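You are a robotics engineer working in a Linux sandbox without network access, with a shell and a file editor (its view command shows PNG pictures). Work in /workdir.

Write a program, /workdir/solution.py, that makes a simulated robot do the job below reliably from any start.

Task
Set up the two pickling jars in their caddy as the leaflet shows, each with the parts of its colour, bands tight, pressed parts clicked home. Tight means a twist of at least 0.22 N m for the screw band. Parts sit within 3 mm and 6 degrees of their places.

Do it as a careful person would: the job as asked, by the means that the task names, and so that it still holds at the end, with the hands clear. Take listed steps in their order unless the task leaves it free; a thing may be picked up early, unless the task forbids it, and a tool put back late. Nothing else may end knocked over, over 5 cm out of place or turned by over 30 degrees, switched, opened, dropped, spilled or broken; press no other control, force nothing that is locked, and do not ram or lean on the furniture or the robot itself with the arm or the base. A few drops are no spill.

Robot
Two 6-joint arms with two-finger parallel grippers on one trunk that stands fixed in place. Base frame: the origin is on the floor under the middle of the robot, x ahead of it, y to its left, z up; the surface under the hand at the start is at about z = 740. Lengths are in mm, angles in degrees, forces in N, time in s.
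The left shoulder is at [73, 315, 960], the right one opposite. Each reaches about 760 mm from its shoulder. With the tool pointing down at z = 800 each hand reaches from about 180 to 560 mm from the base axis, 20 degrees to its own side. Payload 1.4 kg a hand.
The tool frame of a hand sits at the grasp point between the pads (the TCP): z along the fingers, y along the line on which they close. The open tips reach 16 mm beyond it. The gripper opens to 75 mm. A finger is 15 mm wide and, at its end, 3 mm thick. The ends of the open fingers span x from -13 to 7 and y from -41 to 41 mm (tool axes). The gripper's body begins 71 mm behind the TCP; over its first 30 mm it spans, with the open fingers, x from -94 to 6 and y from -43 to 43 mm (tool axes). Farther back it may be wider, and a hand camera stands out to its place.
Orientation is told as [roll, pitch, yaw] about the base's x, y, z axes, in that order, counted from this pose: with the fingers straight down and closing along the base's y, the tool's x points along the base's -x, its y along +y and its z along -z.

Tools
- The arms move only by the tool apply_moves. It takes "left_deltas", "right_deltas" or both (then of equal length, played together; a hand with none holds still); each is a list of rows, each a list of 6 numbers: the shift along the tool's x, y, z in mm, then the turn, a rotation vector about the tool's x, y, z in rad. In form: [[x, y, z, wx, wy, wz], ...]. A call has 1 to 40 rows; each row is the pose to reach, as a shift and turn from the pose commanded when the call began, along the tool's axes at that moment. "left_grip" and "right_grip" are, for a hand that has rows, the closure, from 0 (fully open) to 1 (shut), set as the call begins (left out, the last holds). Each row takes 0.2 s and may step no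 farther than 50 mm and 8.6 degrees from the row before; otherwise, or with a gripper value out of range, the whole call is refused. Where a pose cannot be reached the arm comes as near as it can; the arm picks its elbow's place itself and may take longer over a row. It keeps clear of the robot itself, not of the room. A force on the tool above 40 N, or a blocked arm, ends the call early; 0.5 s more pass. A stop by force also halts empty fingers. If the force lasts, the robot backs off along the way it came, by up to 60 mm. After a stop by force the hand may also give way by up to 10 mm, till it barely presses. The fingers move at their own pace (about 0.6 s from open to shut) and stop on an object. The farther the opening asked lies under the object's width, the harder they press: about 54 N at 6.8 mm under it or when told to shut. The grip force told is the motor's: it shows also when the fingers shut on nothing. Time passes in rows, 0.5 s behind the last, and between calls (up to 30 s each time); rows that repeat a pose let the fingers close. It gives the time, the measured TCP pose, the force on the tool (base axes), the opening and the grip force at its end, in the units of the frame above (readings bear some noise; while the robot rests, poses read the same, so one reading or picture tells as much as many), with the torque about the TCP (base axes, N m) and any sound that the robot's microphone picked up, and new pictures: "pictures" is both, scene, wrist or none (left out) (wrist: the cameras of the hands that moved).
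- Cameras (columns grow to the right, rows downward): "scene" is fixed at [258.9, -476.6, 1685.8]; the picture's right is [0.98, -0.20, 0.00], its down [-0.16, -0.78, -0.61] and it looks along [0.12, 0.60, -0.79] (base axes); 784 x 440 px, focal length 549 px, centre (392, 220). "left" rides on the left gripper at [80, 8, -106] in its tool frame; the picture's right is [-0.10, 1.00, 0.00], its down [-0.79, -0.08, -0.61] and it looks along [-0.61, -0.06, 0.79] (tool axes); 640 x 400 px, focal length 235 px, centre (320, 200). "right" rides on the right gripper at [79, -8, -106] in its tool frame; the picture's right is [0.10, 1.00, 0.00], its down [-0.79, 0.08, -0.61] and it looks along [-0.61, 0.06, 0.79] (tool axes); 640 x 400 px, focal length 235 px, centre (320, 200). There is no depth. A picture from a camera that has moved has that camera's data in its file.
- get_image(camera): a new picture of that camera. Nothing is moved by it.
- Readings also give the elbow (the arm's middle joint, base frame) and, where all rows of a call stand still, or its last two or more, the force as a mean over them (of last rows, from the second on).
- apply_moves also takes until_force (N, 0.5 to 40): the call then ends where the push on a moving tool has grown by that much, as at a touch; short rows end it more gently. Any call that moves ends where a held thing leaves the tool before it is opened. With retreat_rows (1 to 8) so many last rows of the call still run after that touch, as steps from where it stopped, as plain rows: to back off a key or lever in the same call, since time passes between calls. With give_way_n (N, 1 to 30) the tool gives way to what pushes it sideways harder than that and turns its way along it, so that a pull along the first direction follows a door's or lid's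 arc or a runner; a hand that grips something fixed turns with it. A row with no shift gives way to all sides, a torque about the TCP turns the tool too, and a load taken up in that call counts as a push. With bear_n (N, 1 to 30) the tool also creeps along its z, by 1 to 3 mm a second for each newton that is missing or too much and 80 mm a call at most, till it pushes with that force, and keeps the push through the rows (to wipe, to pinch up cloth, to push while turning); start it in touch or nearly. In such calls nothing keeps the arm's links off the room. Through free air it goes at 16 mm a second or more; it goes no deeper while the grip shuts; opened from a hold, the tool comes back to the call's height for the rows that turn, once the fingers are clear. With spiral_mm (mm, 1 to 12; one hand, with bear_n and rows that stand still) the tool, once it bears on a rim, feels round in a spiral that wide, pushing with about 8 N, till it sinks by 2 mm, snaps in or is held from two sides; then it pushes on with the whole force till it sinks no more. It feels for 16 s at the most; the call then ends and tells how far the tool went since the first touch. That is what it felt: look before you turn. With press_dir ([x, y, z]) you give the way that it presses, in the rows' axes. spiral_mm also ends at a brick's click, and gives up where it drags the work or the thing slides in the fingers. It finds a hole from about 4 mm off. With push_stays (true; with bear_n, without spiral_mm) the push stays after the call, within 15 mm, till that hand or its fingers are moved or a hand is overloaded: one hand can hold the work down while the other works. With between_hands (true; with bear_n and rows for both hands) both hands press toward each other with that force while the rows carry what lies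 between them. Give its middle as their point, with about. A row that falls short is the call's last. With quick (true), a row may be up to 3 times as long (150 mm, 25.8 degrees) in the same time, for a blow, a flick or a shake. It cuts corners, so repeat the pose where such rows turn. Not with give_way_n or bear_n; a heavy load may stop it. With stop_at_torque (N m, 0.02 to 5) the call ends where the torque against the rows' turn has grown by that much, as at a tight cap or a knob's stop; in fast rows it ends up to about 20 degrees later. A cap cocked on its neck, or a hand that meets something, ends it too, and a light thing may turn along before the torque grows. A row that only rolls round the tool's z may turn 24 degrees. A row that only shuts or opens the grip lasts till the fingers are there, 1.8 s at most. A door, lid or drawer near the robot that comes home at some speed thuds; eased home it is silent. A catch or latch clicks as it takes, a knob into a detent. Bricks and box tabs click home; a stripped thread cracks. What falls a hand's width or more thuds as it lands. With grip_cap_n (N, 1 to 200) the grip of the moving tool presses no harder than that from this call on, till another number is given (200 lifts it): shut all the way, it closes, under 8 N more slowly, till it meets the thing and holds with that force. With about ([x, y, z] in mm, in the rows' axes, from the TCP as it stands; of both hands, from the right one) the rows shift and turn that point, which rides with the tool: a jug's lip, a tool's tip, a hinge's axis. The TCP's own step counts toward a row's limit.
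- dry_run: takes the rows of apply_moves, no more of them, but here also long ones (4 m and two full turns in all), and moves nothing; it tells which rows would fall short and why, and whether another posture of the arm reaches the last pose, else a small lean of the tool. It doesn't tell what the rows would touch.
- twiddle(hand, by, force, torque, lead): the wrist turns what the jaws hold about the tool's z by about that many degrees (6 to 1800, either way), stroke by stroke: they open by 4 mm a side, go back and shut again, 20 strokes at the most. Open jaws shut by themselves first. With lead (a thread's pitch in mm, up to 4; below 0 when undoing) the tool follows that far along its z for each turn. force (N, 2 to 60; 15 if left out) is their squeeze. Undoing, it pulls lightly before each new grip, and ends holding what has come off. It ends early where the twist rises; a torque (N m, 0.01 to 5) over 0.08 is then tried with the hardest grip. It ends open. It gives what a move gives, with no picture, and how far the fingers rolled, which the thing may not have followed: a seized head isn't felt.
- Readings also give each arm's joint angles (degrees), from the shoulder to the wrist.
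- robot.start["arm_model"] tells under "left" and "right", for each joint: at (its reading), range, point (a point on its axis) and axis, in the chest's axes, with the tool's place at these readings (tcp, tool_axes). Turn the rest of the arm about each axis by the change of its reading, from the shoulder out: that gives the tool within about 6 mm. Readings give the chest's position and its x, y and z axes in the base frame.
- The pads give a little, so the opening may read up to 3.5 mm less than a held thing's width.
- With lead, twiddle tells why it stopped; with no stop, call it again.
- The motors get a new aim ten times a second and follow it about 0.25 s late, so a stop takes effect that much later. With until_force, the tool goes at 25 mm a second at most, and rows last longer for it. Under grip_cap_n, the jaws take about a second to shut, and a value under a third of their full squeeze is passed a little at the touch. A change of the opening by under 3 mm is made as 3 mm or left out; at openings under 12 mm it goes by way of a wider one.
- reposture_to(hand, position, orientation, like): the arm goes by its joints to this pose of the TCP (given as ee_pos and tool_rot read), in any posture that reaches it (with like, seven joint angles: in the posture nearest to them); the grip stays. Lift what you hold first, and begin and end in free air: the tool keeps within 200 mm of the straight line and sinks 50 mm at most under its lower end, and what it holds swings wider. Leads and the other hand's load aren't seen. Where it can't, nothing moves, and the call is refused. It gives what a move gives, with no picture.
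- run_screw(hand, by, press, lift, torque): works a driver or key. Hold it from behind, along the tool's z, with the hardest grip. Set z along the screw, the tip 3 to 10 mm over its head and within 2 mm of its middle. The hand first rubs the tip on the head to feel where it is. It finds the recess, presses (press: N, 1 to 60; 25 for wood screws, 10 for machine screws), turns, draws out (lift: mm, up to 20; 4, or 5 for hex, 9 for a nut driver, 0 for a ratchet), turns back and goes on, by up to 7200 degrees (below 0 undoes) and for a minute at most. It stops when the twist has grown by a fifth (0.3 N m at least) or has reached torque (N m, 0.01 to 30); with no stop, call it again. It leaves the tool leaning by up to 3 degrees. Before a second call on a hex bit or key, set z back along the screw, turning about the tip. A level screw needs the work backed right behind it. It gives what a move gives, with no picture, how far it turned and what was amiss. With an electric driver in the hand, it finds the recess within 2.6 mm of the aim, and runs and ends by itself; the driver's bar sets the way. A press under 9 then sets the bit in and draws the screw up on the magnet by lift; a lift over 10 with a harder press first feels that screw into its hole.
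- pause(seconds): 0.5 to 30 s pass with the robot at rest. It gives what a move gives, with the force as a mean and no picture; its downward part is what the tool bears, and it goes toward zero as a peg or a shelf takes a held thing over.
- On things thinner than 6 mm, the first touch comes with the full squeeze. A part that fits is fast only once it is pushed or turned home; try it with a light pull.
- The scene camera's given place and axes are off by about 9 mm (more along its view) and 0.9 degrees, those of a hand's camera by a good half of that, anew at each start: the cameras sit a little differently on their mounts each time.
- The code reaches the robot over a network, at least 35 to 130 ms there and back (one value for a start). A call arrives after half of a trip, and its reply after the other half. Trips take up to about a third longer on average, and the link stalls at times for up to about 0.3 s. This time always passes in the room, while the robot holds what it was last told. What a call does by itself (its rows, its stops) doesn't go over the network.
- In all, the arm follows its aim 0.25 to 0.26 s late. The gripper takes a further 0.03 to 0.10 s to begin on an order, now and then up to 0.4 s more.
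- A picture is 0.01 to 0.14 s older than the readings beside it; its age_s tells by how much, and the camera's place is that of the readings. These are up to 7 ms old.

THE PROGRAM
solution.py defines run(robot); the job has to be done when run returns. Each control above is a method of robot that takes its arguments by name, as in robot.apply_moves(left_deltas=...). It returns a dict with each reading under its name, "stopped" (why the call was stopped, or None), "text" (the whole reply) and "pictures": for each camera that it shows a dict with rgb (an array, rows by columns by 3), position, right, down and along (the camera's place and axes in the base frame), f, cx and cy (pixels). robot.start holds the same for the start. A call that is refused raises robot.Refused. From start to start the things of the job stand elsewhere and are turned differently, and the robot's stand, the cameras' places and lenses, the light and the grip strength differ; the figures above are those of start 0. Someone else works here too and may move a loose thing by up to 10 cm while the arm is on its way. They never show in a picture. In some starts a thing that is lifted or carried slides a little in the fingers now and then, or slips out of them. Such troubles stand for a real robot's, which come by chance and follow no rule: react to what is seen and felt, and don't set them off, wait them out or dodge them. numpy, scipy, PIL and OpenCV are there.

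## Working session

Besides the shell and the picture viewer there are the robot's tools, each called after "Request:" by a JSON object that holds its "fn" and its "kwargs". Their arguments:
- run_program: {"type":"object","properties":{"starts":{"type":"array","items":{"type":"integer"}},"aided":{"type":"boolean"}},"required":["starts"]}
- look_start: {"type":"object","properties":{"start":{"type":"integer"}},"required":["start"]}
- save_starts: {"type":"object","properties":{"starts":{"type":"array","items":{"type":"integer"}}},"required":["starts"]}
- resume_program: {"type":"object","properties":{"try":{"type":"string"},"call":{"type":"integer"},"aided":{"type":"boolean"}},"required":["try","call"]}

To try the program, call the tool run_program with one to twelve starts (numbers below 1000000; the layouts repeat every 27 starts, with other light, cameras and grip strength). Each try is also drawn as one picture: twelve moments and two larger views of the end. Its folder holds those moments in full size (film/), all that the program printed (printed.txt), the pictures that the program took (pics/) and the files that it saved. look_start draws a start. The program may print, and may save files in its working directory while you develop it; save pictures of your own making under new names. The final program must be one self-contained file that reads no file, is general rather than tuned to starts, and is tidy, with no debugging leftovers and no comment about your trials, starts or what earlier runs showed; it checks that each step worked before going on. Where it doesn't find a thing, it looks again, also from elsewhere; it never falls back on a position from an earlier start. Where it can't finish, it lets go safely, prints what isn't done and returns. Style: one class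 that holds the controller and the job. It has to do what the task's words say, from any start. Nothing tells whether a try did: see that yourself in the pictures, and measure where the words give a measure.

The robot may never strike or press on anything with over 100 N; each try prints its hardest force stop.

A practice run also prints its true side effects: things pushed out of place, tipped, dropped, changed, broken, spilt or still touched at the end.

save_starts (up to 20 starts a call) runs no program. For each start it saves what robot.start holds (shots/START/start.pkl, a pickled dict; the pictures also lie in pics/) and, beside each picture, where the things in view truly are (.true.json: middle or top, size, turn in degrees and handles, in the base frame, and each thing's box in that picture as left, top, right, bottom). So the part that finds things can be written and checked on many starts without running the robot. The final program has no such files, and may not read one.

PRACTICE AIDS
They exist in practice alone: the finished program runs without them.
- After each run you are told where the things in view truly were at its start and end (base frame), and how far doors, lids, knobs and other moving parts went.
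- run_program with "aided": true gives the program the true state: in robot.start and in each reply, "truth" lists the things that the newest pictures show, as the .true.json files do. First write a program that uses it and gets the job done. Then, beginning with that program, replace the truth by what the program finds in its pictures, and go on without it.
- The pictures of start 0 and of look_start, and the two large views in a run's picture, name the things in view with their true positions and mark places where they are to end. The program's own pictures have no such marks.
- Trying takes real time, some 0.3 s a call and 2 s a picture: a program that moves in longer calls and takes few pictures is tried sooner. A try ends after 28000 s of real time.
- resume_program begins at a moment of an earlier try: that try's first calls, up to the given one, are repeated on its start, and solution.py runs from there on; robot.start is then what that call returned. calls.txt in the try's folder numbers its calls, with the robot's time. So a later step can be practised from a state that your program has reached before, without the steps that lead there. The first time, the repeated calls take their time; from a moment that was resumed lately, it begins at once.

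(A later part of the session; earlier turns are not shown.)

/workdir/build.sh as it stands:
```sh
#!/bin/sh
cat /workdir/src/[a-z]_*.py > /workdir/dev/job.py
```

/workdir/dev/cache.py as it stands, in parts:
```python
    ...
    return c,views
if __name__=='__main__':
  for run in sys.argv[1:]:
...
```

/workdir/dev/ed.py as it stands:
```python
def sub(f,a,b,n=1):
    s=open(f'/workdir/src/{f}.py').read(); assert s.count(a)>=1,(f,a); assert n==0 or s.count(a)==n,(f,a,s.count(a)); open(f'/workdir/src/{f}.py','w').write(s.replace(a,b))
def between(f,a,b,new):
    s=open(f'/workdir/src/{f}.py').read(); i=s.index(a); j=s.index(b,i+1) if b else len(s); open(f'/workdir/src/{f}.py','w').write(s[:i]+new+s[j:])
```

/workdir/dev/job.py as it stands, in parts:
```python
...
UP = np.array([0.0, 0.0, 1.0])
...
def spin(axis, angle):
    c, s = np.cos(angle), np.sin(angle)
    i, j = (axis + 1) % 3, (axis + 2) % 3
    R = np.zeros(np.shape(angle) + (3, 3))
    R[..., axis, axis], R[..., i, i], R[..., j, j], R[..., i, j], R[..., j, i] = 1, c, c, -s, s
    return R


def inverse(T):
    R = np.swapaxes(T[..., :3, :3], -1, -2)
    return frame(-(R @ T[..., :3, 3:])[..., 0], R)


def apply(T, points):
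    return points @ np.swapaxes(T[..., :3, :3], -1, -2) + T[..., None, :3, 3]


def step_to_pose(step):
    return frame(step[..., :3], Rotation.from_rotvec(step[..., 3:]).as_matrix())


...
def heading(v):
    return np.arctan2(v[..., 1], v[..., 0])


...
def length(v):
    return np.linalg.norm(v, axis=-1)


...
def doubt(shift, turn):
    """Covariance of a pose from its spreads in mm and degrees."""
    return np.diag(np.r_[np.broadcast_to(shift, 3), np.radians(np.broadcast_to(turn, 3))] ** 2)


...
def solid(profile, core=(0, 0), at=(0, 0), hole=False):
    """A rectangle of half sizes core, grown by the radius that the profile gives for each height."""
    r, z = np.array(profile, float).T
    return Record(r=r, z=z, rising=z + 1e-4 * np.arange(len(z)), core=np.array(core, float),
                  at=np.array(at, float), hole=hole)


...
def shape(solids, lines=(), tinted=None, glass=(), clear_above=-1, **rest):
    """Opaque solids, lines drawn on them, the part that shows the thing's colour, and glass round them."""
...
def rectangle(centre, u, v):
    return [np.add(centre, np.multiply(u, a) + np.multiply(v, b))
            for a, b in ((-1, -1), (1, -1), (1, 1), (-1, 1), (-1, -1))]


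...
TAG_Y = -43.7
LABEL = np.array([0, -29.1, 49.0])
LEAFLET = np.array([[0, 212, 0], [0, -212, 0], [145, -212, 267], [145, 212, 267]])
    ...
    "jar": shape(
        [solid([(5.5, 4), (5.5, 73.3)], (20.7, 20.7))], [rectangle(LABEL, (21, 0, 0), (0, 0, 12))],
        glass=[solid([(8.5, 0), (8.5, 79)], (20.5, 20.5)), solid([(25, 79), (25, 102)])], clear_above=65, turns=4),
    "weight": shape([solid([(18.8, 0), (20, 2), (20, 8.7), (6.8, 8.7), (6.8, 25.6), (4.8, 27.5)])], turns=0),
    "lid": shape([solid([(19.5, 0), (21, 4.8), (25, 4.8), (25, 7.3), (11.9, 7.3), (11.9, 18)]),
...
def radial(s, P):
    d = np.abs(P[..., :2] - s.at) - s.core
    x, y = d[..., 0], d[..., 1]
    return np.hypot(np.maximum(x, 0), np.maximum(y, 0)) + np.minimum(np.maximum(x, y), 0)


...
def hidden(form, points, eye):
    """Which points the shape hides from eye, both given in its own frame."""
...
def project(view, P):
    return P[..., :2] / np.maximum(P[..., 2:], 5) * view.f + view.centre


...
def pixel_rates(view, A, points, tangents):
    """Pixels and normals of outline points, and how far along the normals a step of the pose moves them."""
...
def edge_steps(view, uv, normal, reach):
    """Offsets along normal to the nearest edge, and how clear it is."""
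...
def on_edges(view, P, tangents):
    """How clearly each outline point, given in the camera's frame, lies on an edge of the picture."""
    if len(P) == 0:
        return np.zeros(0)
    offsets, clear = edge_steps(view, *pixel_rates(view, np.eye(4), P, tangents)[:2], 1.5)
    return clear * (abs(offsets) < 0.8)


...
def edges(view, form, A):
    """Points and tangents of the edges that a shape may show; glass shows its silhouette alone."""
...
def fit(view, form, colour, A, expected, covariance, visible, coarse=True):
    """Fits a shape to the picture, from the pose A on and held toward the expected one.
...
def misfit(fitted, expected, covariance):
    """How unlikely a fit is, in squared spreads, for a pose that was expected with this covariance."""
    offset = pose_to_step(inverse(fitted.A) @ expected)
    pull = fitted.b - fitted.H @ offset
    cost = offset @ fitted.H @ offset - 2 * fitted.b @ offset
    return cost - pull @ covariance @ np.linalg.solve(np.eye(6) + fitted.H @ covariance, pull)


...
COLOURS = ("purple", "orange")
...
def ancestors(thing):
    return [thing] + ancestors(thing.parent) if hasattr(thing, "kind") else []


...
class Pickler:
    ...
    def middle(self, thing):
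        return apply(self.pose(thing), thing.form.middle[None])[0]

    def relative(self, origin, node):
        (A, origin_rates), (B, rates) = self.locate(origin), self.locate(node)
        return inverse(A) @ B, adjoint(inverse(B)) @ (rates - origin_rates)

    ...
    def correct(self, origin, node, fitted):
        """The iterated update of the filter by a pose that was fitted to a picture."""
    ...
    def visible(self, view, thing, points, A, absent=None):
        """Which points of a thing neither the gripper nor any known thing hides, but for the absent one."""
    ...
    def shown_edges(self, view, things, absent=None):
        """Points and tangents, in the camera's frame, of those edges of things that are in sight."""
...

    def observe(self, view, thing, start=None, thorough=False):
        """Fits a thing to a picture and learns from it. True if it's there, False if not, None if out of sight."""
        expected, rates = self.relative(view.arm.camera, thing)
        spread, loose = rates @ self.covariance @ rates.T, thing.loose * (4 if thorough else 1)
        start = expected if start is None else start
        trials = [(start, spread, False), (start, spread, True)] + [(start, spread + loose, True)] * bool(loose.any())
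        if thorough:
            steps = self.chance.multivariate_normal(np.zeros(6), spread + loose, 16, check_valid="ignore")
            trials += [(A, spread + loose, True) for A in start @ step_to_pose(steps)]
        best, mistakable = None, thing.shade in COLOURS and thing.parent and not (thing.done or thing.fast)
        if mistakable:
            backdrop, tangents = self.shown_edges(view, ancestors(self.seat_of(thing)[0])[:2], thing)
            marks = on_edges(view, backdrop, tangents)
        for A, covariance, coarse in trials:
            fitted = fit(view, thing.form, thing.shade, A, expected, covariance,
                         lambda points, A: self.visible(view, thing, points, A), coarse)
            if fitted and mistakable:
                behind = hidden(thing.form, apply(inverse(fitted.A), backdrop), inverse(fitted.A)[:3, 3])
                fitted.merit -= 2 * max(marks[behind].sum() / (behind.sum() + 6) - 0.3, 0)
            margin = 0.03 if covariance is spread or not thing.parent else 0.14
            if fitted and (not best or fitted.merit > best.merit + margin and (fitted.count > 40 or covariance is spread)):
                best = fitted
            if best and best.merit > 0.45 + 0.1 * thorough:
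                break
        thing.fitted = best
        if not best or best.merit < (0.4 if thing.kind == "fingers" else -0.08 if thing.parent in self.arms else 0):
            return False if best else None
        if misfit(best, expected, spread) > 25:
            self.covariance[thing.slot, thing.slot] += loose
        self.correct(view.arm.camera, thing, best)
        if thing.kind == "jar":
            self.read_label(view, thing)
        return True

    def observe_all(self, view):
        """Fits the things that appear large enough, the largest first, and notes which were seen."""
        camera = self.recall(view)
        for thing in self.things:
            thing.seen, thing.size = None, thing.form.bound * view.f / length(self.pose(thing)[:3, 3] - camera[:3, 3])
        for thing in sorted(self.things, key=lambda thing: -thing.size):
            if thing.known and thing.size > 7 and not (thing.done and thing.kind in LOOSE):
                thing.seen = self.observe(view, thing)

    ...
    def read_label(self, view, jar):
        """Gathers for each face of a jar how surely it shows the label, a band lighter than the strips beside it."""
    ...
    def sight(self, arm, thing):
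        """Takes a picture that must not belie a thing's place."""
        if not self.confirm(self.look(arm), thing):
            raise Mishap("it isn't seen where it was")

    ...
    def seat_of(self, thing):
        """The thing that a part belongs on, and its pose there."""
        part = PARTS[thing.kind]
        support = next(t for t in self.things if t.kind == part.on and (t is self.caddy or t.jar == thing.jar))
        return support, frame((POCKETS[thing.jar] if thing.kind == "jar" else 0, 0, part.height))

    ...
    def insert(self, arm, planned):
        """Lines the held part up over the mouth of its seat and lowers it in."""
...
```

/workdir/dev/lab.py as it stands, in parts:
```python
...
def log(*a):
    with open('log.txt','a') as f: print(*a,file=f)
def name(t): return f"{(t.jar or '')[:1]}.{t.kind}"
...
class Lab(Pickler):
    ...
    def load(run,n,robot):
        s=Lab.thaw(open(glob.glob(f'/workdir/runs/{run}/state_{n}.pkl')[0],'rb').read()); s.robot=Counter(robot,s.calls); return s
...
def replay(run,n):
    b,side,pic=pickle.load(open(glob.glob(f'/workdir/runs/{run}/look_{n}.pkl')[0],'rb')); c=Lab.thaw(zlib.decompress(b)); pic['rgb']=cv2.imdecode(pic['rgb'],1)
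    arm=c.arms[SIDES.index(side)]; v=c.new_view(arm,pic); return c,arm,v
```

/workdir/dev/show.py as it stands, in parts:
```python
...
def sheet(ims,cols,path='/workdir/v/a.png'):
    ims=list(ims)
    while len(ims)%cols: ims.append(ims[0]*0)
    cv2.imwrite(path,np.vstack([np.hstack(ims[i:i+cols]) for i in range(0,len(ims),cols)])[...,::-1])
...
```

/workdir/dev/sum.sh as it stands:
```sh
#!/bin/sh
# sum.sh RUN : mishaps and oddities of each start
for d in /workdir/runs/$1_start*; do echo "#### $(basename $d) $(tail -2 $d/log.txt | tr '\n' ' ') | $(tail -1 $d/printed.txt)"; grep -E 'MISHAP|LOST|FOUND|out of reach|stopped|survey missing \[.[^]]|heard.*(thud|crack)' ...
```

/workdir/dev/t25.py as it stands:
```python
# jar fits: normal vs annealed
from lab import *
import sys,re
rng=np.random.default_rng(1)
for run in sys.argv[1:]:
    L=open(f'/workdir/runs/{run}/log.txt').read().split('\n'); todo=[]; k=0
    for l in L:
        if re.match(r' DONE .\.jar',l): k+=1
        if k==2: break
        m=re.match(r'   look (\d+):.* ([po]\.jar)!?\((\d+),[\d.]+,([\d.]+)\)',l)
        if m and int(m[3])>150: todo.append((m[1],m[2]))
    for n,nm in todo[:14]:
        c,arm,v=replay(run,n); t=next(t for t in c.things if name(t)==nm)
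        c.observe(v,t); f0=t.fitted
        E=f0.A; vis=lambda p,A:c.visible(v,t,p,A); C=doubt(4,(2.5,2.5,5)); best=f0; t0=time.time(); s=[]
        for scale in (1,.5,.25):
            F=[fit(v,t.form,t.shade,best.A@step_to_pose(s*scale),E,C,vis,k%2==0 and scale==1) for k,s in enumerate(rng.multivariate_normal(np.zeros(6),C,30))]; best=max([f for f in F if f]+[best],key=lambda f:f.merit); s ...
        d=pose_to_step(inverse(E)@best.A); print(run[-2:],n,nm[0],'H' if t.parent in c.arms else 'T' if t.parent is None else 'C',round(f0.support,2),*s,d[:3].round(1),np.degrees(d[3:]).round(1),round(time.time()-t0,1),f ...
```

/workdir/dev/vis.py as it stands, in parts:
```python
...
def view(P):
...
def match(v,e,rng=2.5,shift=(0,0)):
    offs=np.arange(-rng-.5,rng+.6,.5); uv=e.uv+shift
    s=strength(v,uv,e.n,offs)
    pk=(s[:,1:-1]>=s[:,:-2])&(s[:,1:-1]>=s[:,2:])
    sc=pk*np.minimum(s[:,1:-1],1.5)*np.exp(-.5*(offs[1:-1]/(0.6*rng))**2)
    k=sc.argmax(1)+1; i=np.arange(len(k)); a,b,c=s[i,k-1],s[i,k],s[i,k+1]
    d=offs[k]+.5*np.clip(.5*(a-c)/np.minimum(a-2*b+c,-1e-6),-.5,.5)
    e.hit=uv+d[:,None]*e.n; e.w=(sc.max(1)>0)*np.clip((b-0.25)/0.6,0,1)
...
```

```bash
cd /workdir/dev && cat > t26.py <<'EOF'
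# collect annealed jar poses for shape refinement
from lab import *
import sys,re
rng=np.random.default_rng(1); out=[]
for run in sys.argv[2:]:
    L=open(f'/workdir/runs/{run}/log.txt').read().split('\n'); todo=[]; k=0
    for l in L:
        if re.match(r' DONE .\.jar',l): k+=1
        if k==2: break
        m=re.match(r'   look (\d+):.* ([po]\.jar)!?\((\d+),[\d.]+,([\d.]+)\)',l)
        if m and int(m[3])>150: todo.append((m[1],m[2]))
    for n,nm in todo[::max(2,len(todo)//5)]:
        c,arm,v=replay(run,n); t=next(t for t in c.things if name(t)==nm)
        c.observe(v,t); best=t.fitted; E=best.A; vis=lambda p,A:c.visible(v,t,p,A); C=doubt(4,(2.5,2.5,5))
        for scale in (1,1,.5,.25,.12):
            F=[fit(v,t.form,t.shade,best.A@step_to_pose(s*scale),E,C,vis,k%2==0 and scale==1) for k,s in enumerate(rng.multivariate_normal(np.zeros(6),C,40))]; best=max([f for f in F if f]+[best],key=lambda f:f.merit)
        if best.support>.58: out.append((run,n,nm,best.A,best.support))
pickle.dump(out,open(sys.argv[1],'wb')); print(len(out))
EOF
(python3 t26.py /tmp/j1.pkl 036_start73 036_start74 036_start75 036_start76 036_start77 035_start67 > /tmp/o1.txt 2>&1 &) ; python3 t26.py /tmp/j2.pkl 035_start65 035_start66 035_start70 036_start78 036_start72 035_start68 035_start71; sleep 5; cat /tmp/o1.txt
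cat > t27.py <<'EOF'
from lab import *
import job
D=pickle.load(open('/tmp/j1.pkl','rb'))+pickle.load(open('/tmp/j2.pkl','rb')); V=[]
for run,n,nm,A,s in D:
    c,arm,v=replay(run,n); t=next(t for t in c.things if name(t)==nm); 
    for o in c.things:
        if o.known and o is not t and o.kind not in ('caddy','jar'): o.known=False
    V.append([c,v,t,A])
P0=dict(pw=26.2,pr=5.5,p0=4,p1=73.3,gw=29,gr=8.5,g0=0,g1=79,nr=25,n1=102,ly=-29.1,lz=49,lw=21,lh=12)
def form(p):
    return shape([solid([(p['pr'],p['p0']),(p['pr'],p['p1'])],(p['pw']-p['pr'],)*2)],[rectangle((0,p['ly'],p['lz']),(p['lw'],0,0),(0,0,p['lh']))],
      glass=[solid([(p['gr'],p['g0']),(p['gr'],p['g1'])],(p['gw']-p['gr'],)*2),solid([(p['nr'],p['g1']),(p['nr'],p['n1'])])],clear_above=65,turns=4)
def score(p,keep=False):
    F=form(p); S=[]
    for x in V:
        c,v,t,A=x; t.form=F; vis=lambda p,A:c.visible(v,t,p,A)
        f=fit(v,F,t.shade,A,A,doubt(3,3),vis,False); pts,tan=edges(v,F,f.A); s=vis(pts,f.A); uv,nrm,_=pixel_rates(v,f.A,pts[s],tan[s]); o,cl=edge_steps(v,uv,nrm,1.5)
        S.append(np.mean(cl*np.exp(-.5*(o/.6)**2)))
        if keep: x[3]=f.A
    return np.mean(S)
if __name__=='__main__':
  p=dict(P0); best=score(p,True); print(len(V),best)
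  for step in (1,.6,.6,.3,.3):
    for k in p:
        if k in ('g0','gw'): continue
        for sg in (1,-1):
            moved=False
            while True:
                q=dict(p); q[k]+=sg*step*(2 if k in ('p0','g1','pr','gr','n1') else .7); s=score(q)
                if s>best+.0007: p,best,moved=q,s,True
                else: break
            if moved: best=score(p,True); break
    print(round(best,3),{k:round(x,1) for k,x in p.items()},flush=True)
EOF
timeout 500 python3 t27.py
```

```text
38
31
69 0.5822543078100609
0.609 {'pw': 26.2, 'pr': 7.5, 'p0': 2, 'p1': 73.3, 'gw': 29, 'gr': 8.5, 'g0': 0, 'g1': 77, 'nr': 25, 'n1': 102, 'ly': -29.1, 'lz': 48.3, 'lw': 20.3, 'lh': 12}
0.612 {'pw': 26.2, 'pr': 7.5, 'p0': 2, 'p1': 73.3, 'gw': 29, 'gr': 8.5, 'g0': 0, 'g1': 78.2, 'nr': 25, 'n1': 102, 'ly': -29.1, 'lz': 48.3, 'lw': 20.3, 'lh': 12}
0.612 {'pw': 26.2, 'pr': 7.5, 'p0': 2, 'p1': 73.3, 'gw': 29, 'gr': 8.5, 'g0': 0, 'g1': 78.2, 'nr': 25, 'n1': 102, 'ly': -29.1, 'lz': 48.3, 'lw': 20.3, 'lh': 12}
0.624 {'pw': 26.4, 'pr': 8.1, 'p0': 3.2, 'p1': 73.3, 'gw': 29, 'gr': 7.9, 'g0': 0, 'g1': 78.2, 'nr': 25, 'n1': 102, 'ly': -29.3, 'lz': 48.1, 'lw': 20.3, 'lh': 12}
0.63 {'pw': 26.6, 'pr': 8.1, 'p0': 3.2, 'p1': 73.1, 'gw': 29, 'gr': 7.9, 'g0': 0, 'g1': 78.2, 'nr': 25, 'n1': 102, 'ly': -29.3, 'lz': 47.9, 'lw': 20.3, 'lh': 12}
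```

```bash
cd /workdir/dev && cat > t28.py <<'EOF'
from t27 import *
p={'pw': 26.6, 'pr': 8.1, 'p0': 3.2, 'p1': 73.1, 'gw': 29, 'gr': 7.9, 'g0': 0, 'g1': 78.2, 'nr': 25, 'n1': 102, 'ly': -29.3, 'lz': 47.9, 'lw': 20.3, 'lh': 12}
for _ in range(2): print(score(p,True))
F=form(p); G={}; ims=[]; W=620
for i,(c,v,t,A) in enumerate(V):
    pts,tan=edges(v,F,A); s=c.visible(v,t,pts,A); pts,tan=pts[s],tan[s]; uv,nrm,rates=pixel_rates(v,A,pts,tan); o,cl=edge_steps(v,uv,nrm,2.5)
    r=radial(F.solids[0],pts); z=pts[:,2]; vert=abs(tan[:,2])>.9; eye=inverse(A)[:3,3]; near=pts[:,:2]@eye[:2]>0
    for k in range(len(pts)):
        g=('pick' if abs(r[k]-p['pr'])<.05 and z[k]<74 else 'label' if abs(pts[k,1]-p['ly'])<.01 and 30<z[k]<65 else 'neck' if abs(length(pts[k,:2])-p['nr'])<.01 else 'glass')+('_limb' if vert[k] else f'_{z[k]:.0f}_{"near" if near[k] else "far"}')
        out=np.r_[pts[k,:2],0]/length(pts[k,:2]); G.setdefault(g,[]).append((o[k]*np.sign(rates[k,:3]@out)/length(rates[k,:3]),cl[k],cl[k]*(abs(o[k])<.8)))
    ims.append((cv2.Laplacian(v.rgb[...,1],cv2.CV_32F).std(),i))
for g,x in sorted(G.items()):
    x=np.array(x); print(g,round(len(x)/len(V),1),'support',x[:,2].mean().round(2),'outward mm',np.round(np.percentile(x[x[:,1]>.5,0],[25,50,75]),2) if (x[:,1]>.5).any() else '')
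raw=[];ovs=[]
for _,i in sorted(ims)[::-1][:12:4]:
    c,v,t,A=V[i]; P=apply(A,F.middle[None]); uv=project(v,P)[0]; r=65*v.f/P[0,2]; k=W/2/r
    M=np.array([[-k,0,W/2+k*uv[0]],[0,-k,W/2+k*uv[1]]]); im=cv2.warpAffine((255*(v.rgb/255.)**.75).astype(np.uint8),M,(W,W),flags=cv2.INTER_CUBIC); ov=im.copy()
    X,_=edges(v,F,A); X=X[c.visible(v,t,X,A)]
    for q in project(v,apply(A,X))@M[:,:2].T+M[:,2]: cv2.circle(ov,tuple(np.rint(q).astype(int).tolist()),1,(0,255,0),-1)
    raw.append(im); ovs.append(ov)
sheet(raw+ovs,3)
EOF
python3 t28.py
```

```text
0.6243717163336642
0.6279511280534837
glass_0_far 2.7 support 0.87 outward mm [-0.26 -0.06  0.15]
glass_0_near 24.9 support 0.74 outward mm [-0.29 -0.1   0.06]
glass_78_far 9.7 support 0.59 outward mm [-0.4  -0.06  0.29]
glass_78_near 13.0 support 0.65 outward mm [-0.43 -0.08  0.16]
glass_limb 48.2 support 0.76 outward mm [-0.14  0.08  0.3 ]
label_36_far 0.8 support 0.87 outward mm [-0.11 -0.02  0.17]
label_36_near 10.4 support 0.87 outward mm [-0.16  0.02  0.15]
label_60_far 1.2 support 0.7 outward mm [-0.51 -0.18  0.04]
label_60_near 10.7 support 0.95 outward mm [-0.05  0.04  0.14]
label_limb 13.6 support 0.88 outward mm [-0.1   0.04  0.18]
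neck_102_far 29.4 support 0.44 outward mm [-0.27  0.04  0.26]
neck_102_near 7.3 support 0.51 outward mm [-0.33 -0.07  0.22]
neck_limb 6.2 support 0.6 outward mm [-0.44 -0.06  0.19]
pick_3_far 2.1 support 0.72 outward mm [-0.4  -0.07  0.37]
pick_3_near 22.9 support 0.59 outward mm [-0.23 -0.01  0.24]
pick_73_far 35.8 support 0.77 outward mm [-0.36 -0.07  0.17]
pick_73_near 37.0 support 0.64 outward mm [-0.18  0.04  0.3 ]
pick_limb 0.0 support 0.0 outward mm [-1.6  -1.5  -1.41]
```

View /workdir/v/a.png

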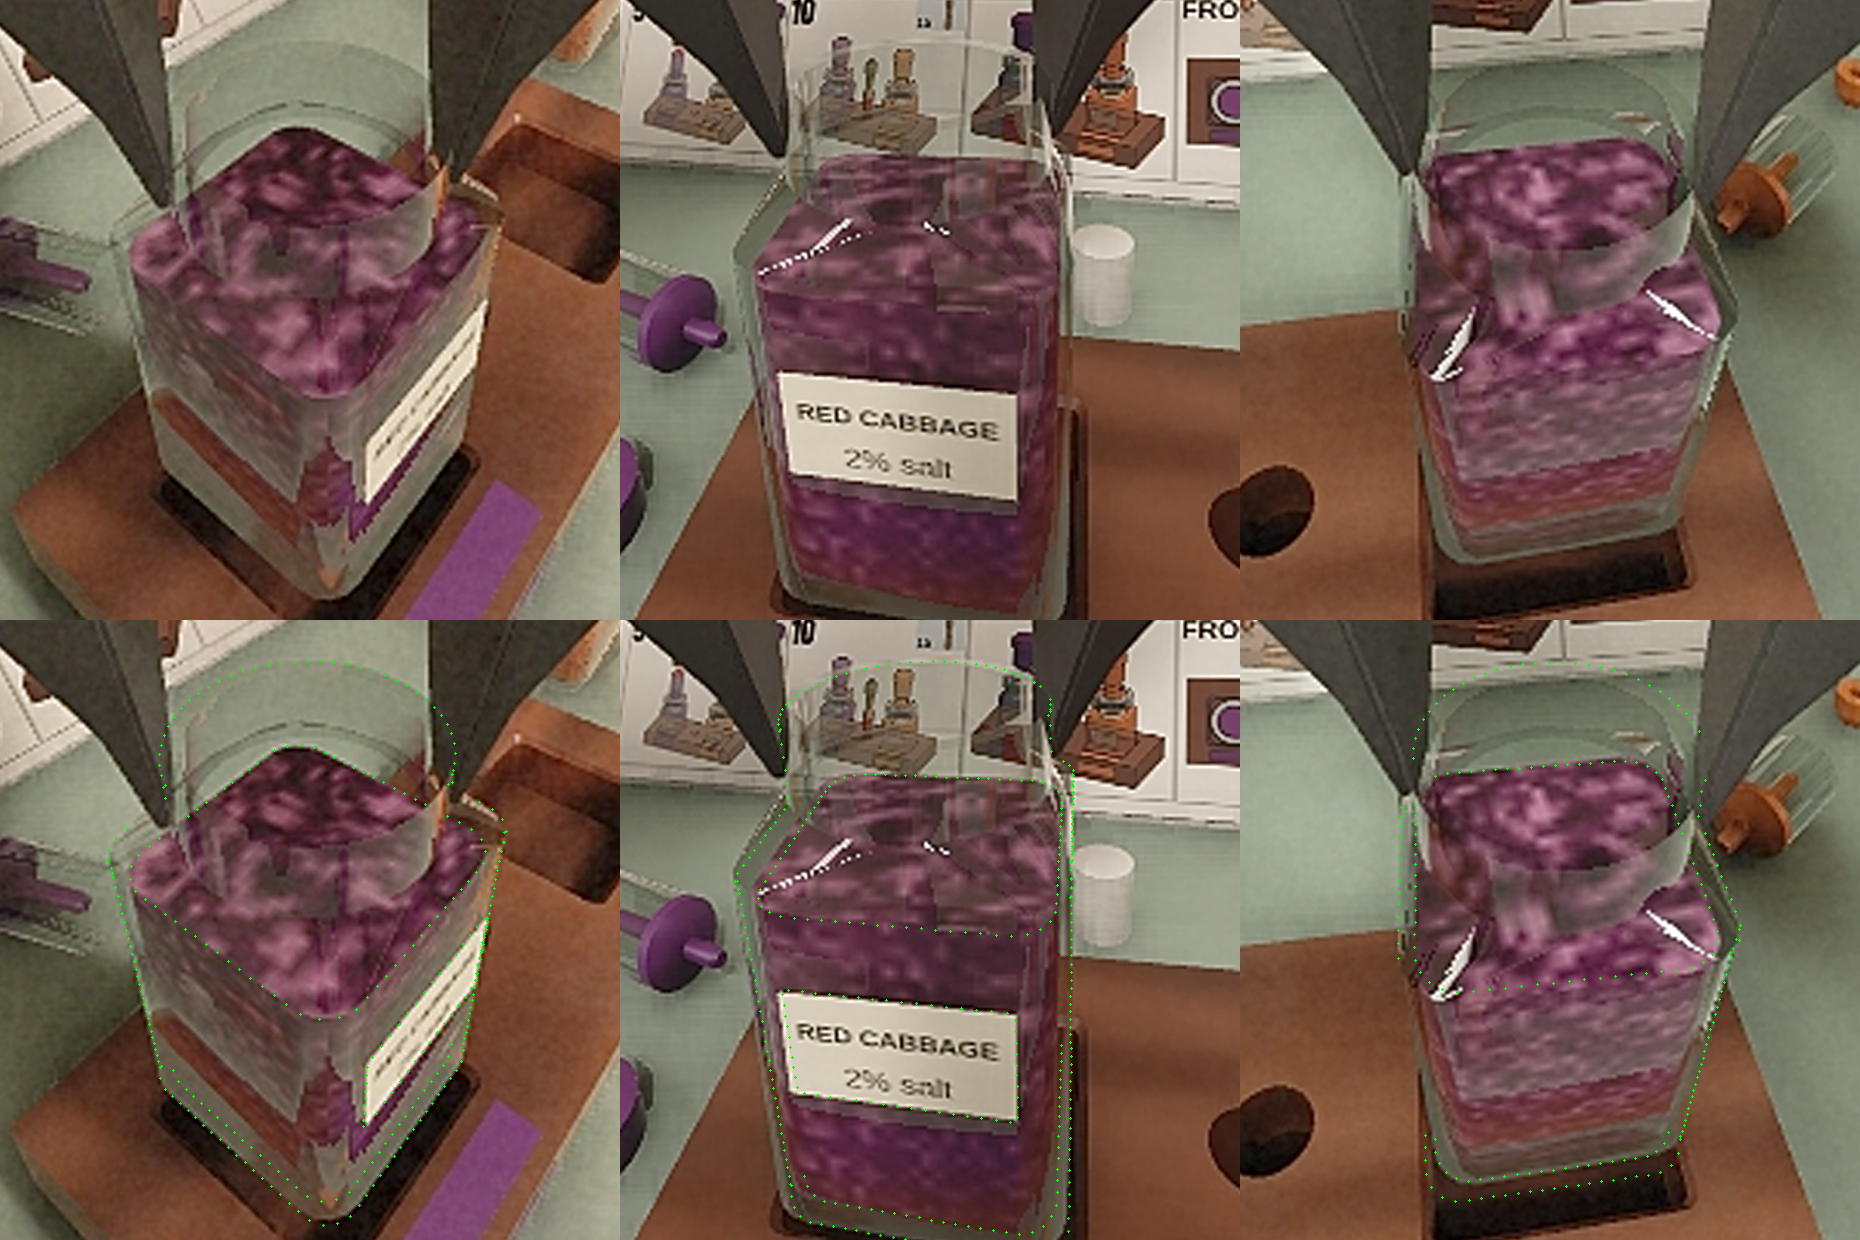

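```bash
cd /workdir/dev && cat > /tmp/e2.py <<'EOF'
import sys; sys.path.insert(0,'/workdir/dev')
from ed import *
between('b_shapes','            if s.core.any():\n                sideways','    for start, end in segments','''            for corner in set(product(*zip(s.core, -s.core))):
                away, below = eye[:2] - corner, np.r_[corner, s.z[i - 1]]
                cosine = (r + (r - s.r[i - 1]) / (z - s.z[i - 1]) * (eye[2] - z)) / (length(away) + 1e-6)
                angles = heading(away) + np.arccos(cosine) * np.array([-1, 1]) if abs(cosine) < 1 else np.zeros(0)
                ways = [way for way in spin(2, angles)[:, :, 0] if (way[:2] * corner >= 0).all()] if r else [0 * UP]
                segments += [(below + s.r[i - 1] * way, np.r_[corner, z] + r * way) for way in ways]
''')
EOF
python3 /tmp/e2.py && ../build.sh && python3 t28.py | grep -E "limb|^0" && sed -i "s/^P0=.*/P0={'pw': 26.6, 'pr': 8.1, 'p0': 3.2, 'p1': 73.1, 'gw': 29, 'gr': 7.9, 'g0': 0, 'g1': 78.2, 'nr': 25, 'n1': 102, 'ly': -29.3, 'lz': 47.9, 'lw': 20.3, 'lh': 12}/" t27.py && timeout 500 python3 t27.py
```

```text
0.6059113830838977
0.6107783478763058
glass_limb 57.9 support 0.74 outward mm [-0.35 -0.08  0.1 ]
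label_limb 13.6 support 0.88 outward mm [-0.08  0.05  0.23]
neck_limb 6.1 support 0.64 outward mm [-0.41 -0.08  0.13]
pick_limb 52.7 support 0.58 outward mm [-0.22  0.16  0.57]
69 0.6059113830838977
0.615 {'pw': 26.6, 'pr': 6.1, 'p0': 3.2, 'p1': 72.4, 'gw': 29, 'gr': 7.9, 'g0': 0, 'g1': 78.2, 'nr': 25, 'n1': 102, 'ly': -30.0, 'lz': 47.9, 'lw': 20.3, 'lh': 12}
0.626 {'pw': 26.6, 'pr': 7.3, 'p0': 3.2, 'p1': 72.4, 'gw': 29, 'gr': 7.9, 'g0': 0, 'g1': 78.2, 'nr': 25, 'n1': 102, 'ly': -29.6, 'lz': 47.5, 'lw': 20.3, 'lh': 11.6}
0.626 {'pw': 26.6, 'pr': 7.3, 'p0': 3.2, 'p1': 72.4, 'gw': 29, 'gr': 7.9, 'g0': 0, 'g1': 78.2, 'nr': 25, 'n1': 102, 'ly': -29.6, 'lz': 47.5, 'lw': 20.3, 'lh': 11.6}
0.638 {'pw': 26.8, 'pr': 7.3, 'p0': 3.8, 'p1': 72.4, 'gw': 29, 'gr': 7.9, 'g0': 0, 'g1': 78.2, 'nr': 25, 'n1': 102, 'ly': -29.8, 'lz': 47.5, 'lw': 20.5, 'lh': 11.6}
0.638 {'pw': 26.8, 'pr': 7.3, 'p0': 3.8, 'p1': 72.4, 'gw': 29, 'gr': 7.9, 'g0': 0, 'g1': 78.2, 'nr': 25, 'n1': 102, 'ly': -29.8, 'lz': 47.5, 'lw': 20.5, 'lh': 11.6}
```

```bash
cd /workdir && python3 - <<'EOF'
import json,glob
seen=set()
for f in sorted(glob.glob('shots/*/pics/*.true.json'))[:200]:
    d=json.load(open(f))
    for t in (d if isinstance(d,list) else d.get('things',d)):
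        k=(t.get('name'),str(t.get('size')))
        if 'jar' in t.get('name','') or 'caddy' in t.get('name',''):
            if k not in seen: seen.add(k); print(t)
    if len(seen)>14: break
EOF
```

```text
{'name': 'jar caddy', 'centre': [471.0, 171.0, 757.0], 'size': [250.0, 110.0, 34.0], 'yaw': -91.0, 'tilt': 0, 'foot_top_z': [740.0, 774.0], 'box': [72, 220, 214, 274]}
{'name': 'cabbage jar', 'centre': [686.0, 474.0, 791.0], 'size': [58.0, 58.0, 102.0], 'yaw': -69.0, 'tilt': 0, 'foot_top_z': [740.0, 842.0], 'box': [302, 288, 331, 321]}
{'name': 'purple jar lid', 'centre': [357.0, 602.0, 749.0], 'size': [50.0, 50.0, 18.0], 'yaw': 151.0, 'tilt': 0, 'foot_top_z': [740.0, 758.0], 'box': [366, 173, 386, 199]}
{'name': 'carrot jar', 'centre': [558.0, -9.0, 791.0], 'size': [58.0, 58.0, 102.0], 'yaw': 159.0, 'tilt': 0, 'foot_top_z': [740.0, 842.0], 'box': [50, 263, 119, 321]}
{'name': 'orange jar lid', 'centre': [443.0, -283.0, 749.0], 'size': [50.0, 50.0, 18.0], 'yaw': -164.0, 'tilt': 0, 'foot_top_z': [740.0, 758.0]}
```

```bash
cd /workdir/dev && python3 - <<'EOF'
from ed import *
between('b_shapes','        [solid([(5.5, 4)','    "weight": shape','''        [solid([(7.3, 3.8), (7.3, 72.6)], (19.5, 19.5))], [rectangle(LABEL, (20.5, 0, 0), (0, 0, 11.7))],
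        glass=[solid([(8, 0), (8, 78.2)], (21, 21)), solid([(25, 78.2), (25, 102)])], clear_above=65, turns=4),
''')
sub('b_shapes','[0, -29.1, 49.0]','[0, -29.6, 47.6]')
EOF
../build.sh; sed -i 's/>.58/>.6/' t26.py
(python3 t26.py /tmp/j1.pkl 036_start73 036_start74 036_start75 036_start76 036_start77 035_start67 > /tmp/o1.txt 2>&1 &) ; python3 t26.py /tmp/j2.pkl 035_start65 035_start66 035_start70 036_start78 036_start72 035_start68 035_start71; sleep 10; cat /tmp/o1.txt
sed -i "s/^P0=.*/P0={'pw': 26.8, 'pr': 7.3, 'p0': 3.8, 'p1': 72.6, 'gw': 29, 'gr': 8, 'g0': 0, 'g1': 78.2, 'nr': 25, 'n1': 102, 'ly': -29.6, 'lz': 47.6, 'lw': 20.5, 'lh': 11.7}/; s/for step in .*/for step in (.6,.3,.3):/" t27.py && timeout 400 python3 t27.py
```

```text
39
31
70 0.6517653341010633
0.652 {'pw': 26.8, 'pr': 7.3, 'p0': 3.8, 'p1': 72.6, 'gw': 29, 'gr': 8, 'g0': 0, 'g1': 78.2, 'nr': 25, 'n1': 102, 'ly': -29.6, 'lz': 47.2, 'lw': 20.5, 'lh': 11.7}
0.655 {'pw': 26.8, 'pr': 7.3, 'p0': 4.4, 'p1': 72.4, 'gw': 29, 'gr': 8, 'g0': 0, 'g1': 78.2, 'nr': 25, 'n1': 102, 'ly': -29.6, 'lz': 47.2, 'lw': 20.5, 'lh': 11.7}
0.655 {'pw': 26.8, 'pr': 7.3, 'p0': 4.4, 'p1': 72.4, 'gw': 29, 'gr': 8, 'g0': 0, 'g1': 78.2, 'nr': 25, 'n1': 102, 'ly': -29.6, 'lz': 47.2, 'lw': 20.5, 'lh': 11.7}
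```

```bash
cd /workdir/dev && python3 - <<'EOF'
from ed import *
sub('b_shapes','(7.3, 3.8), (7.3, 72.6)','(7.3, 4.2), (7.3, 72.8)')
between('e_model','    def observe(self','    def observe_all','''    def observe(self, view, thing, start=None, thorough=False):
        """Fits a thing to a picture and learns from it. True if it's there, False if not, None if out of sight."""
        expected, rates = self.relative(view.arm.camera, thing)
        spread, loose = rates @ self.covariance @ rates.T, thing.loose * (4 if thorough else 1)
        mistakable = thing.shade in COLOURS and thing.parent and not (thing.done or thing.fast)
        if mistakable:
            backdrop, tangents = self.shown_edges(view, ancestors(self.seat_of(thing)[0])[:2], thing)
            marks = on_edges(view, backdrop, tangents)

        def trial(A, covariance, coarse):
            fitted = fit(view, thing.form, thing.shade, A, expected, covariance,
                         lambda points, A: self.visible(view, thing, points, A), coarse)
            if fitted and mistakable:
                behind = hidden(thing.form, apply(inverse(fitted.A), backdrop), inverse(fitted.A)[:3, 3])
                fitted.merit -= 2 * max(marks[behind].sum() / (behind.sum() + 6) - 0.3, 0)
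            return fitted

        def scattered(A, covariance, count):
            return A @ step_to_pose(self.chance.multivariate_normal(np.zeros(6), covariance, count, check_valid="ignore"))

        best, start = None, expected if start is None else start
        trials = [(start, spread, False), (start, spread, True)] + [(start, spread + loose, True)] * bool(loose.any())
        for A, covariance, coarse in trials + [(A, spread + loose, True) for A in scattered(start, spread + loose, 16) if thorough]:
            fitted, margin = trial(A, covariance, coarse), 0.03 if covariance is spread or not thing.parent else 0.14
            if fitted and (not best or fitted.merit > best.merit + margin and (fitted.count > 40 or covariance is spread)):
                best = fitted
            if best and best.merit > 0.45 + 0.1 * thorough:
                break
        if thing.kind == "jar" and not thing.done and best and best.count > 150 and best.support < 0.62:
            rival, wide = best, doubt(4, (2.5, 2.5, 5))
            for share in (1, 0.25, 0.06):
                rivals = [trial(A, spread + wide, share == 1 and k % 2) for k, A in enumerate(scattered(rival.A, share * wide, 36))]
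                rival = max(filter(None, [rival] + rivals), key=lambda fitted: fitted.merit)
            if rival.merit > best.merit + 0.1 and rival.support > 0.5:
                best, loose = rival, loose + wide
        thing.fitted = best
        if not best or best.merit < (0.4 if thing.kind == "fingers" else -0.08 if thing.parent in self.arms else 0):
            return False if best else None
        if misfit(best, expected, spread) > 25:
            self.covariance[thing.slot, thing.slot] += loose
        self.correct(view.arm.camera, thing, best)
        if thing.kind == "jar":
            self.read_label(view, thing)
        return True

''')
EOF
../build.sh; (python3 t25.py 036_start73 036_start74 036_start75  > /tmp/o1.txt 2>&1 &) ; python3 t25.py 035_start65 035_start70 036_start78; sleep 15; cat /tmp/o1.txt
```

```text
65 34 o T 0.58 0.59 0.59 0.59 [-0.2  0.   0.4] [ 0.2  0.7 -0.2] 0.8
65 44 o H 0.61 0.64 0.64 0.65 [-0.1 -0.1  0. ] [-0.1  0.3 -0. ] 0.9
65 46 o H 0.65 0.69 0.69 0.7 [0.2 0.  0.1] [ 0.1 -0.2  0.1] 1.1
65 51 o H 0.65 0.67 0.67 0.67 [ 0.2  0.  -0. ] [ 0.1 -0.3  0.1] 1.1
65 53 o H 0.64 0.65 0.65 0.68 [0.1 0.  0. ] [-0. -0. -0.] 1.1
65 62 o C 0.72 0.72 0.72 0.73 [-0.  0. -0.] [ 0.   0.  -0.1] 1.0
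65 72 p T 0.75 0.78 0.78 0.78 [-0.1  1.5 -0. ] [ 1.1  0.1 -0.1] 0.8
65 82 p H 0.73 0.77 0.77 0.77 [-0.4  0.1 -0. ] [0.  0.4 0. ] 0.9
65 85 p H 0.74 0.76 0.76 0.76 [-0.1 -3.2  0.9] [-2.2  0.1  0.3] 1.2
65 90 p H 0.71 0.76 0.76 0.76 [-0.6 -1.2  0.7] [-0.4  0.5  0.5] 1.1
65 95 p H 0.7 0.75 0.75 0.77 [-1.1 -0.8  0.7] [-0.1  0.9  1.2] 1.0
65 100 p H 0.71 0.75 0.75 0.76 [-0.9 -1.2  0.9] [-0.3  0.8  1.1] 1.1
65 105 p H 0.71 0.75 0.75 0.75 [-0.5 -1.8  0.9] [-1.1  0.4  0.9] 1.1
65 114 p C 0.8 0.83 0.85 0.85 [-0.4  0.6  0. ] [0.8 0.4 0.8] 0.9
70 38 o T 0.77 0.78 0.79 0.79 [0.1 0.2 0.2] [ 0.3 -0.1 -0.2] 0.9
70 44 o H 0.78 0.78 0.78 0.79 [ 0.  -0.   0.1] [ 0. -0. -0.] 0.9
70 46 o H 0.78 0.79 0.79 0.8 [-0.  -0.   0.1] [ 0.1 -0.  -0.1] 1.1
70 52 o H 0.79 0.81 0.81 0.82 [-0.1  0.   0.1] [ 0.1  0.  -0.1] 1.1
70 61 o C 0.75 0.75 0.77 0.77 [-0.2 -0.2  0. ] [-0.2  0.2 -0.1] 1.0
70 66 p T 0.59 0.63 0.63 0.63 [-0.8  0.4  0.1] [ 0.5  0.8 -0.4] 0.9
70 72 p H 0.66 0.66 0.66 0.67 [ 0.  -0.   0.2] [ 0.1  0.1 -0.1] 0.9
70 74 p H 0.67 0.68 0.68 0.68 [ 0.1 -0.  -0.1] [-0.  -0.2 -0.1] 1.0
70 79 p H 0.64 0.65 0.65 0.65 [ 0.1 -0.  -0. ] [-0.  -0.1 -0.1] 1.0
70 88 p C 0.71 0.71 0.71 0.71 [-0.   0.1  0. ] [ 0.1  0.  -0. ] 1.0
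78 31 p T 0.7 0.71 0.71 0.71 [ 0.1 -0.3 -0. ] [-0.3 -0.1  0. ] 0.8
78 34 p T 0.7 0.72 0.74 0.74 [-0.2 -0.1  0.2] [-0.2 -0.1  1.3] 0.8
78 40 p H 0.7 0.7 0.72 0.73 [-0.3  0.3  0.1] [ 0.  -0.   0.4] 0.9
78 42 p H 0.74 0.74 0.77 0.77 [-0.  0.  0.] [-0.1 -0.   0.1] 0.8
78 51 p T 0.76 0.76 0.77 0.78 [-1.2  0.8  0.6] [-0.   0.1 -0.5] 0.8
78 58 p T 0.68 0.68 0.7 0.7 [0.1 0.2 0.3] [ 0.3 -0.  -0.2] 0.9
78 64 p H 0.7 0.7 0.7 0.72 [-0.1 -0.1  0.2] [0.1 0.  0.1] 0.9
78 66 p H 0.67 0.69 0.69 0.7 [ 0.6 -0.   0.3] [ 0.2 -0.5 -0.3] 1.0
78 73 p H 0.6 0.67 0.67 0.68 [ 0.9 -0.3  0.6] [ 0.1 -0.7 -0.4] 1.1
78 84 p C 0.7 0.72 0.72 0.74 [0.2 0.3 0.1] [ 0.4 -0.1 -0.5] 1.0
78 90 o T 0.73 0.79 0.79 0.79 [-0.3  0.2  0.6] [0.7 0.5 0.1] 0.9
78 95 o H 0.75 0.75 0.77 0.79 [-0.1 -0.   0.3] [0.1 0.2 0. ] 0.9
78 97 o H 0.72 0.74 0.74 0.74 [ 0.1 -0.2  0.5] [ 0.1  0.1 -0. ] 1.0
78 103 o H 0.73 0.73 0.75 0.76 [ 0.1 -0.1  0.4] [ 0.1 -0.1  0.1] 1.1
73 34 p T 0.55 0.55 0.55 0.58 [-0.3  0.   0.6] [0.1 0.7 0.2] 0.9
73 40 p H 0.62 0.62 0.62 0.62 [ 0.1 -0.1  0.3] [0.1 0.4 0.5] 0.8
73 43 p H 0.53 0.54 0.54 0.55 [ 0.1 -0.5  0.3] [-0.3  0.3  0.6] 1.0
73 49 p H 0.52 0.53 0.53 0.53 [ 2.9 -1.3  0.8] [-0.9 -2.   2.2] 1.2
73 61 p C 0.6 0.6 0.6 0.61 [ 0.4 -0.5  0.9] [0.  0.4 1.7] 1.2
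73 67 o T 0.56 0.58 0.58 0.58 [ 0.1 -0.1  0.4] [-0.2  0.2 -0.6] 1.0
73 72 o H 0.55 0.59 0.59 0.6 [ 0.1 -0.   0.3] [-0.3  0.2 -0.4] 0.9
73 74 o H 0.61 0.68 0.68 0.68 [0.3 0.1 1.1] [-0.4  0.4  0.1] 1.0
73 80 o H 0.61 0.71 0.71 0.71 [0.2 0.1 1.1] [-0.6  0.5 -0. ] 1.1
73 89 o C 0.66 0.66 0.66 0.67 [0.1 0.  0. ] [-0.  -0.  -0.1] 1.1
74 37 o T 0.72 0.72 0.72 0.72 [0. 0. 0.] [0. 0. 0.] 0.9
74 47 o H 0.71 0.71 0.71 0.71 [0. 0. 0.] [0. 0. 0.] 0.9
74 50 o H 0.61 0.62 0.62 0.63 [-0.8  0.1 -0.1] [0.1 0.8 0.3] 0.8
74 60 o T 0.72 0.72 0.72 0.72 [0. 0. 0.] [0. 0. 0.] 0.8
74 65 o T 0.68 0.68 0.68 0.68 [0. 0. 0.] [0. 0. 0.] 0.8
74 71 o H 0.68 0.68 0.68 0.68 [0. 0. 0.] [0. 0. 0.] 0.9
74 74 o H 0.75 0.75 0.75 0.75 [-0.2 -0.1  0.1] [-0.2  0.  -0.7] 1.0
74 78 o H 0.76 0.76 0.76 0.76 [0. 0. 0.] [0. 0. 0.] 1.0
74 83 o H 0.72 0.72 0.72 0.72 [0. 0. 0.] [0. 0. 0.] 1.0
74 85 o H 0.73 0.73 0.73 0.73 [-0.   0.1  0. ] [0.  0.  0.1] 1.0
74 90 o H 0.76 0.76 0.76 0.76 [0. 0. 0.] [0. 0. 0.] 1.0
74 103 o H 0.74 0.74 0.74 0.74 [0. 0. 0.] [0. 0. 0.] 1.1
74 106 o H 0.76 0.76 0.76 0.76 [0. 0. 0.] [0. 0. 0.] 1.2
74 120 o H 0.74 0.74 0.74 0.74 [0.  0.1 0.1] [ 0. -0. -0.] 1.2
75 63 p T 0.73 0.76 0.77 0.78 [-0.3  0.3 -0.1] [0.3 0.3 0. ] 0.8
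75 73 p H 0.7 0.7 0.7 0.71 [-1.6  0.1 -0.3] [0.  1.2 0.7] 0.9
75 90 p T 0.78 0.78 0.81 0.81 [-0.  -0.1 -0.1] [-0.2  0.  -0.1] 0.9
75 95 p H 0.8 0.8 0.8 0.8 [0. 0. 0.] [0. 0. 0.] 0.9
75 97 p H 0.74 0.74 0.74 0.74 [0. 0. 0.] [0. 0. 0.] 1.2
```

```bash
cd /workdir/dev; ./sum.sh 036 200 40 | head -120
```

```text
#### 036_start66 == end at call 1187 t 1941.5 real 31246 cpu 175.40703203  | Both jars are set up.
  look 53 FOUND o.airlock [ 400. -671.  757.]
survey missing []
   [67] stopped in row 5 (right hand): the held thing left the tool
MISHAP [67] o.jar: stopped in row 5 (right hand): the held thing left the tool ['lift', 'glide', 'glide', 'follow', 'send']
  look 75 FOUND o.jar [ 510. -307.  740.]
   [445] stopped in row 31 (right hand): the torque grew by the amount asked
   [539] stopped in row 24 (right hand): the torque grew by the amount asked
   [708] heard: snap, pop | stopped in row 16 (left hand): the arm was blocked
MISHAP [708] o.airlock: stopped in row 16 (left hand): the arm was blocked ['g', 'press', 'send']
MISHAP [913] p.bell: the fingers missed it ['pick', 'g', 'close_on']
   [914] stopped in row 3 (right hand): the held thing left the tool
MISHAP [936] p.bell: the fingers missed it ['pick', 'g', 'close_on']
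MISHAP [953] p.bell: the fingers missed it ['pick', 'g', 'close_on']
MISHAP [972] p.bell: the fingers missed it ['pick', 'g', 'close_on']
MISHAP [993] p.bell: the fingers missed it ['pick', 'g', 'close_on']
   [1082] stopped in row 18 (right hand): the held thing left the tool
MISHAP [1082] .tamper: stopped in row 18 (right hand): the held thing left the tool ['g', 'insert', 'travel', 'follow', 'send']
  look 1090 FOUND .tamper [ 220. -234.  751.]
  look 1126 FOUND .tamper [300. 128. 751.]
#### 036_start72 == end at call 866 t 1405.5 real 30809 cpu 109.155783093  | Both jars are set up.
survey missing []
   [261] stopped in row 24 (right hand): the torque grew by the amount asked
   [344] stopped in row 31 (right hand): the torque grew by the amount asked
   [354] stopped in row 2 (right hand): the torque grew by the amount asked
   [401] stopped in row 8 (left hand): the arm was blocked (hand on something outside)
MISHAP [401] p.grommet: stopped in row 8 (left hand): the arm was blocked (hand on something outside) ['g', 'press', 'send']
#### 036_start73 == end at call 1065 t 1647.9 real 31203 cpu 124.173730755  | Both jars are set up.
survey missing []
   [325] stopped in row 24 (left hand): the torque grew by the amount asked
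   [335] stopped in row 3 (left hand): the torque grew by the amount asked
  look 347 LOST o.band [ 295. -186.  740.]
  look 350 FOUND o.band [ 294. -185.  740.]
   [441] stopped in row 4 (left hand): the torque grew by the amount asked
MISHAP [666] p.airlock: things stand otherwise than planned ['pick']
MISHAP [671] p.airlock: it isn't seen where it was ['pick', 'sight']
#### 036_start74 == end at call 1078 t 1812.2 real 31126 cpu 195.98552846  | Both jars are set up.
survey missing []
MISHAP [165] o.jar: it doesn't go in ['g', 'insert']
MISHAP [235] o.jar: it isn't seen where it was ['g', 'insert', 'line_up', 'sight']
   [585] stopped in row 24 (left hand): the torque grew by the amount asked
   [674] stopped in row 36 (right hand): the torque grew by the amount asked
#### 036_start75 == end at call 1086 t 1794.6 real 31108 cpu 191.653017213  | Both jars are set up.
survey missing ['o.band']
MISHAP [185] p.jar: it doesn't go in ['g', 'insert']
   [491] stopped in row 33 (right hand): the torque grew by the amount asked
MISHAP [524] o.band: it can't be found ['seek']
  look 535 FOUND o.band [232. -19. 740.]
   [612] stopped in row 25 (right hand): the torque grew by the amount asked
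#### 036_start76 == end at call 1006 t 1684.5 real 31301 cpu 150.137395391  | Both jars are set up.
survey missing []
   [362] stopped in row 27 (right hand): the torque grew by the amount asked
   [376] stopped in row 2 (right hand): the torque grew by the amount asked
   [390] stopped in row 2 (right hand): the torque grew by the amount asked
   [404] stopped in row 2 (right hand): the torque grew by the amount asked
   [418] stopped in row 2 (right hand): the torque grew by the amount asked
   [432] stopped in row 2 (right hand): the torque grew by the amount asked
   [446] stopped in row 2 (right hand): the torque grew by the amount asked
   [460] stopped in row 2 (right hand): the torque grew by the amount asked
   [474] stopped in row 2 (right hand): the torque grew by the amount asked
   [564] stopped in row 39 (right hand): the torque grew by the amount asked
#### 036_start77 == end at call 576 t 999.6 real 30242 cpu 81.026981587  | Not done: purple grommet, purple airlock, orange airlock, purple bell, orange bell, purple cap, orange cap, tamper
survey missing []
MISHAP [32] o.jar: things stand otherwise than planned ['pick']
   [359] stopped in row 27 (right hand): the torque grew by the amount asked
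   [462] stopped in row 40 (right hand): the torque grew by the amount asked
   [550] stopped in row 9 (right hand): the held thing left the tool
MISHAP [550] p.grommet: stopped in row 9 (right hand): the held thing left the tool ['g', 'insert', 'travel', 'follow', 'send']
  look 564 FOUND p.grommet [531. 262. 757.]
MISHAP [569] p.grommet: there is no way to take it there []
MISHAP [575] p.grommet: there is no way to take it there []
#### 036_start78 == end at call 858 t 1378.1 real 30743 cpu 146.375609507  | Both jars are set up.
survey missing []
   [375] stopped in row 27 (right hand): the torque grew by the amount asked
   [388] stopped in row 3 (right hand): the torque grew by the amount asked
   [466] stopped in row 29 (right hand): the torque grew by the amount asked
```

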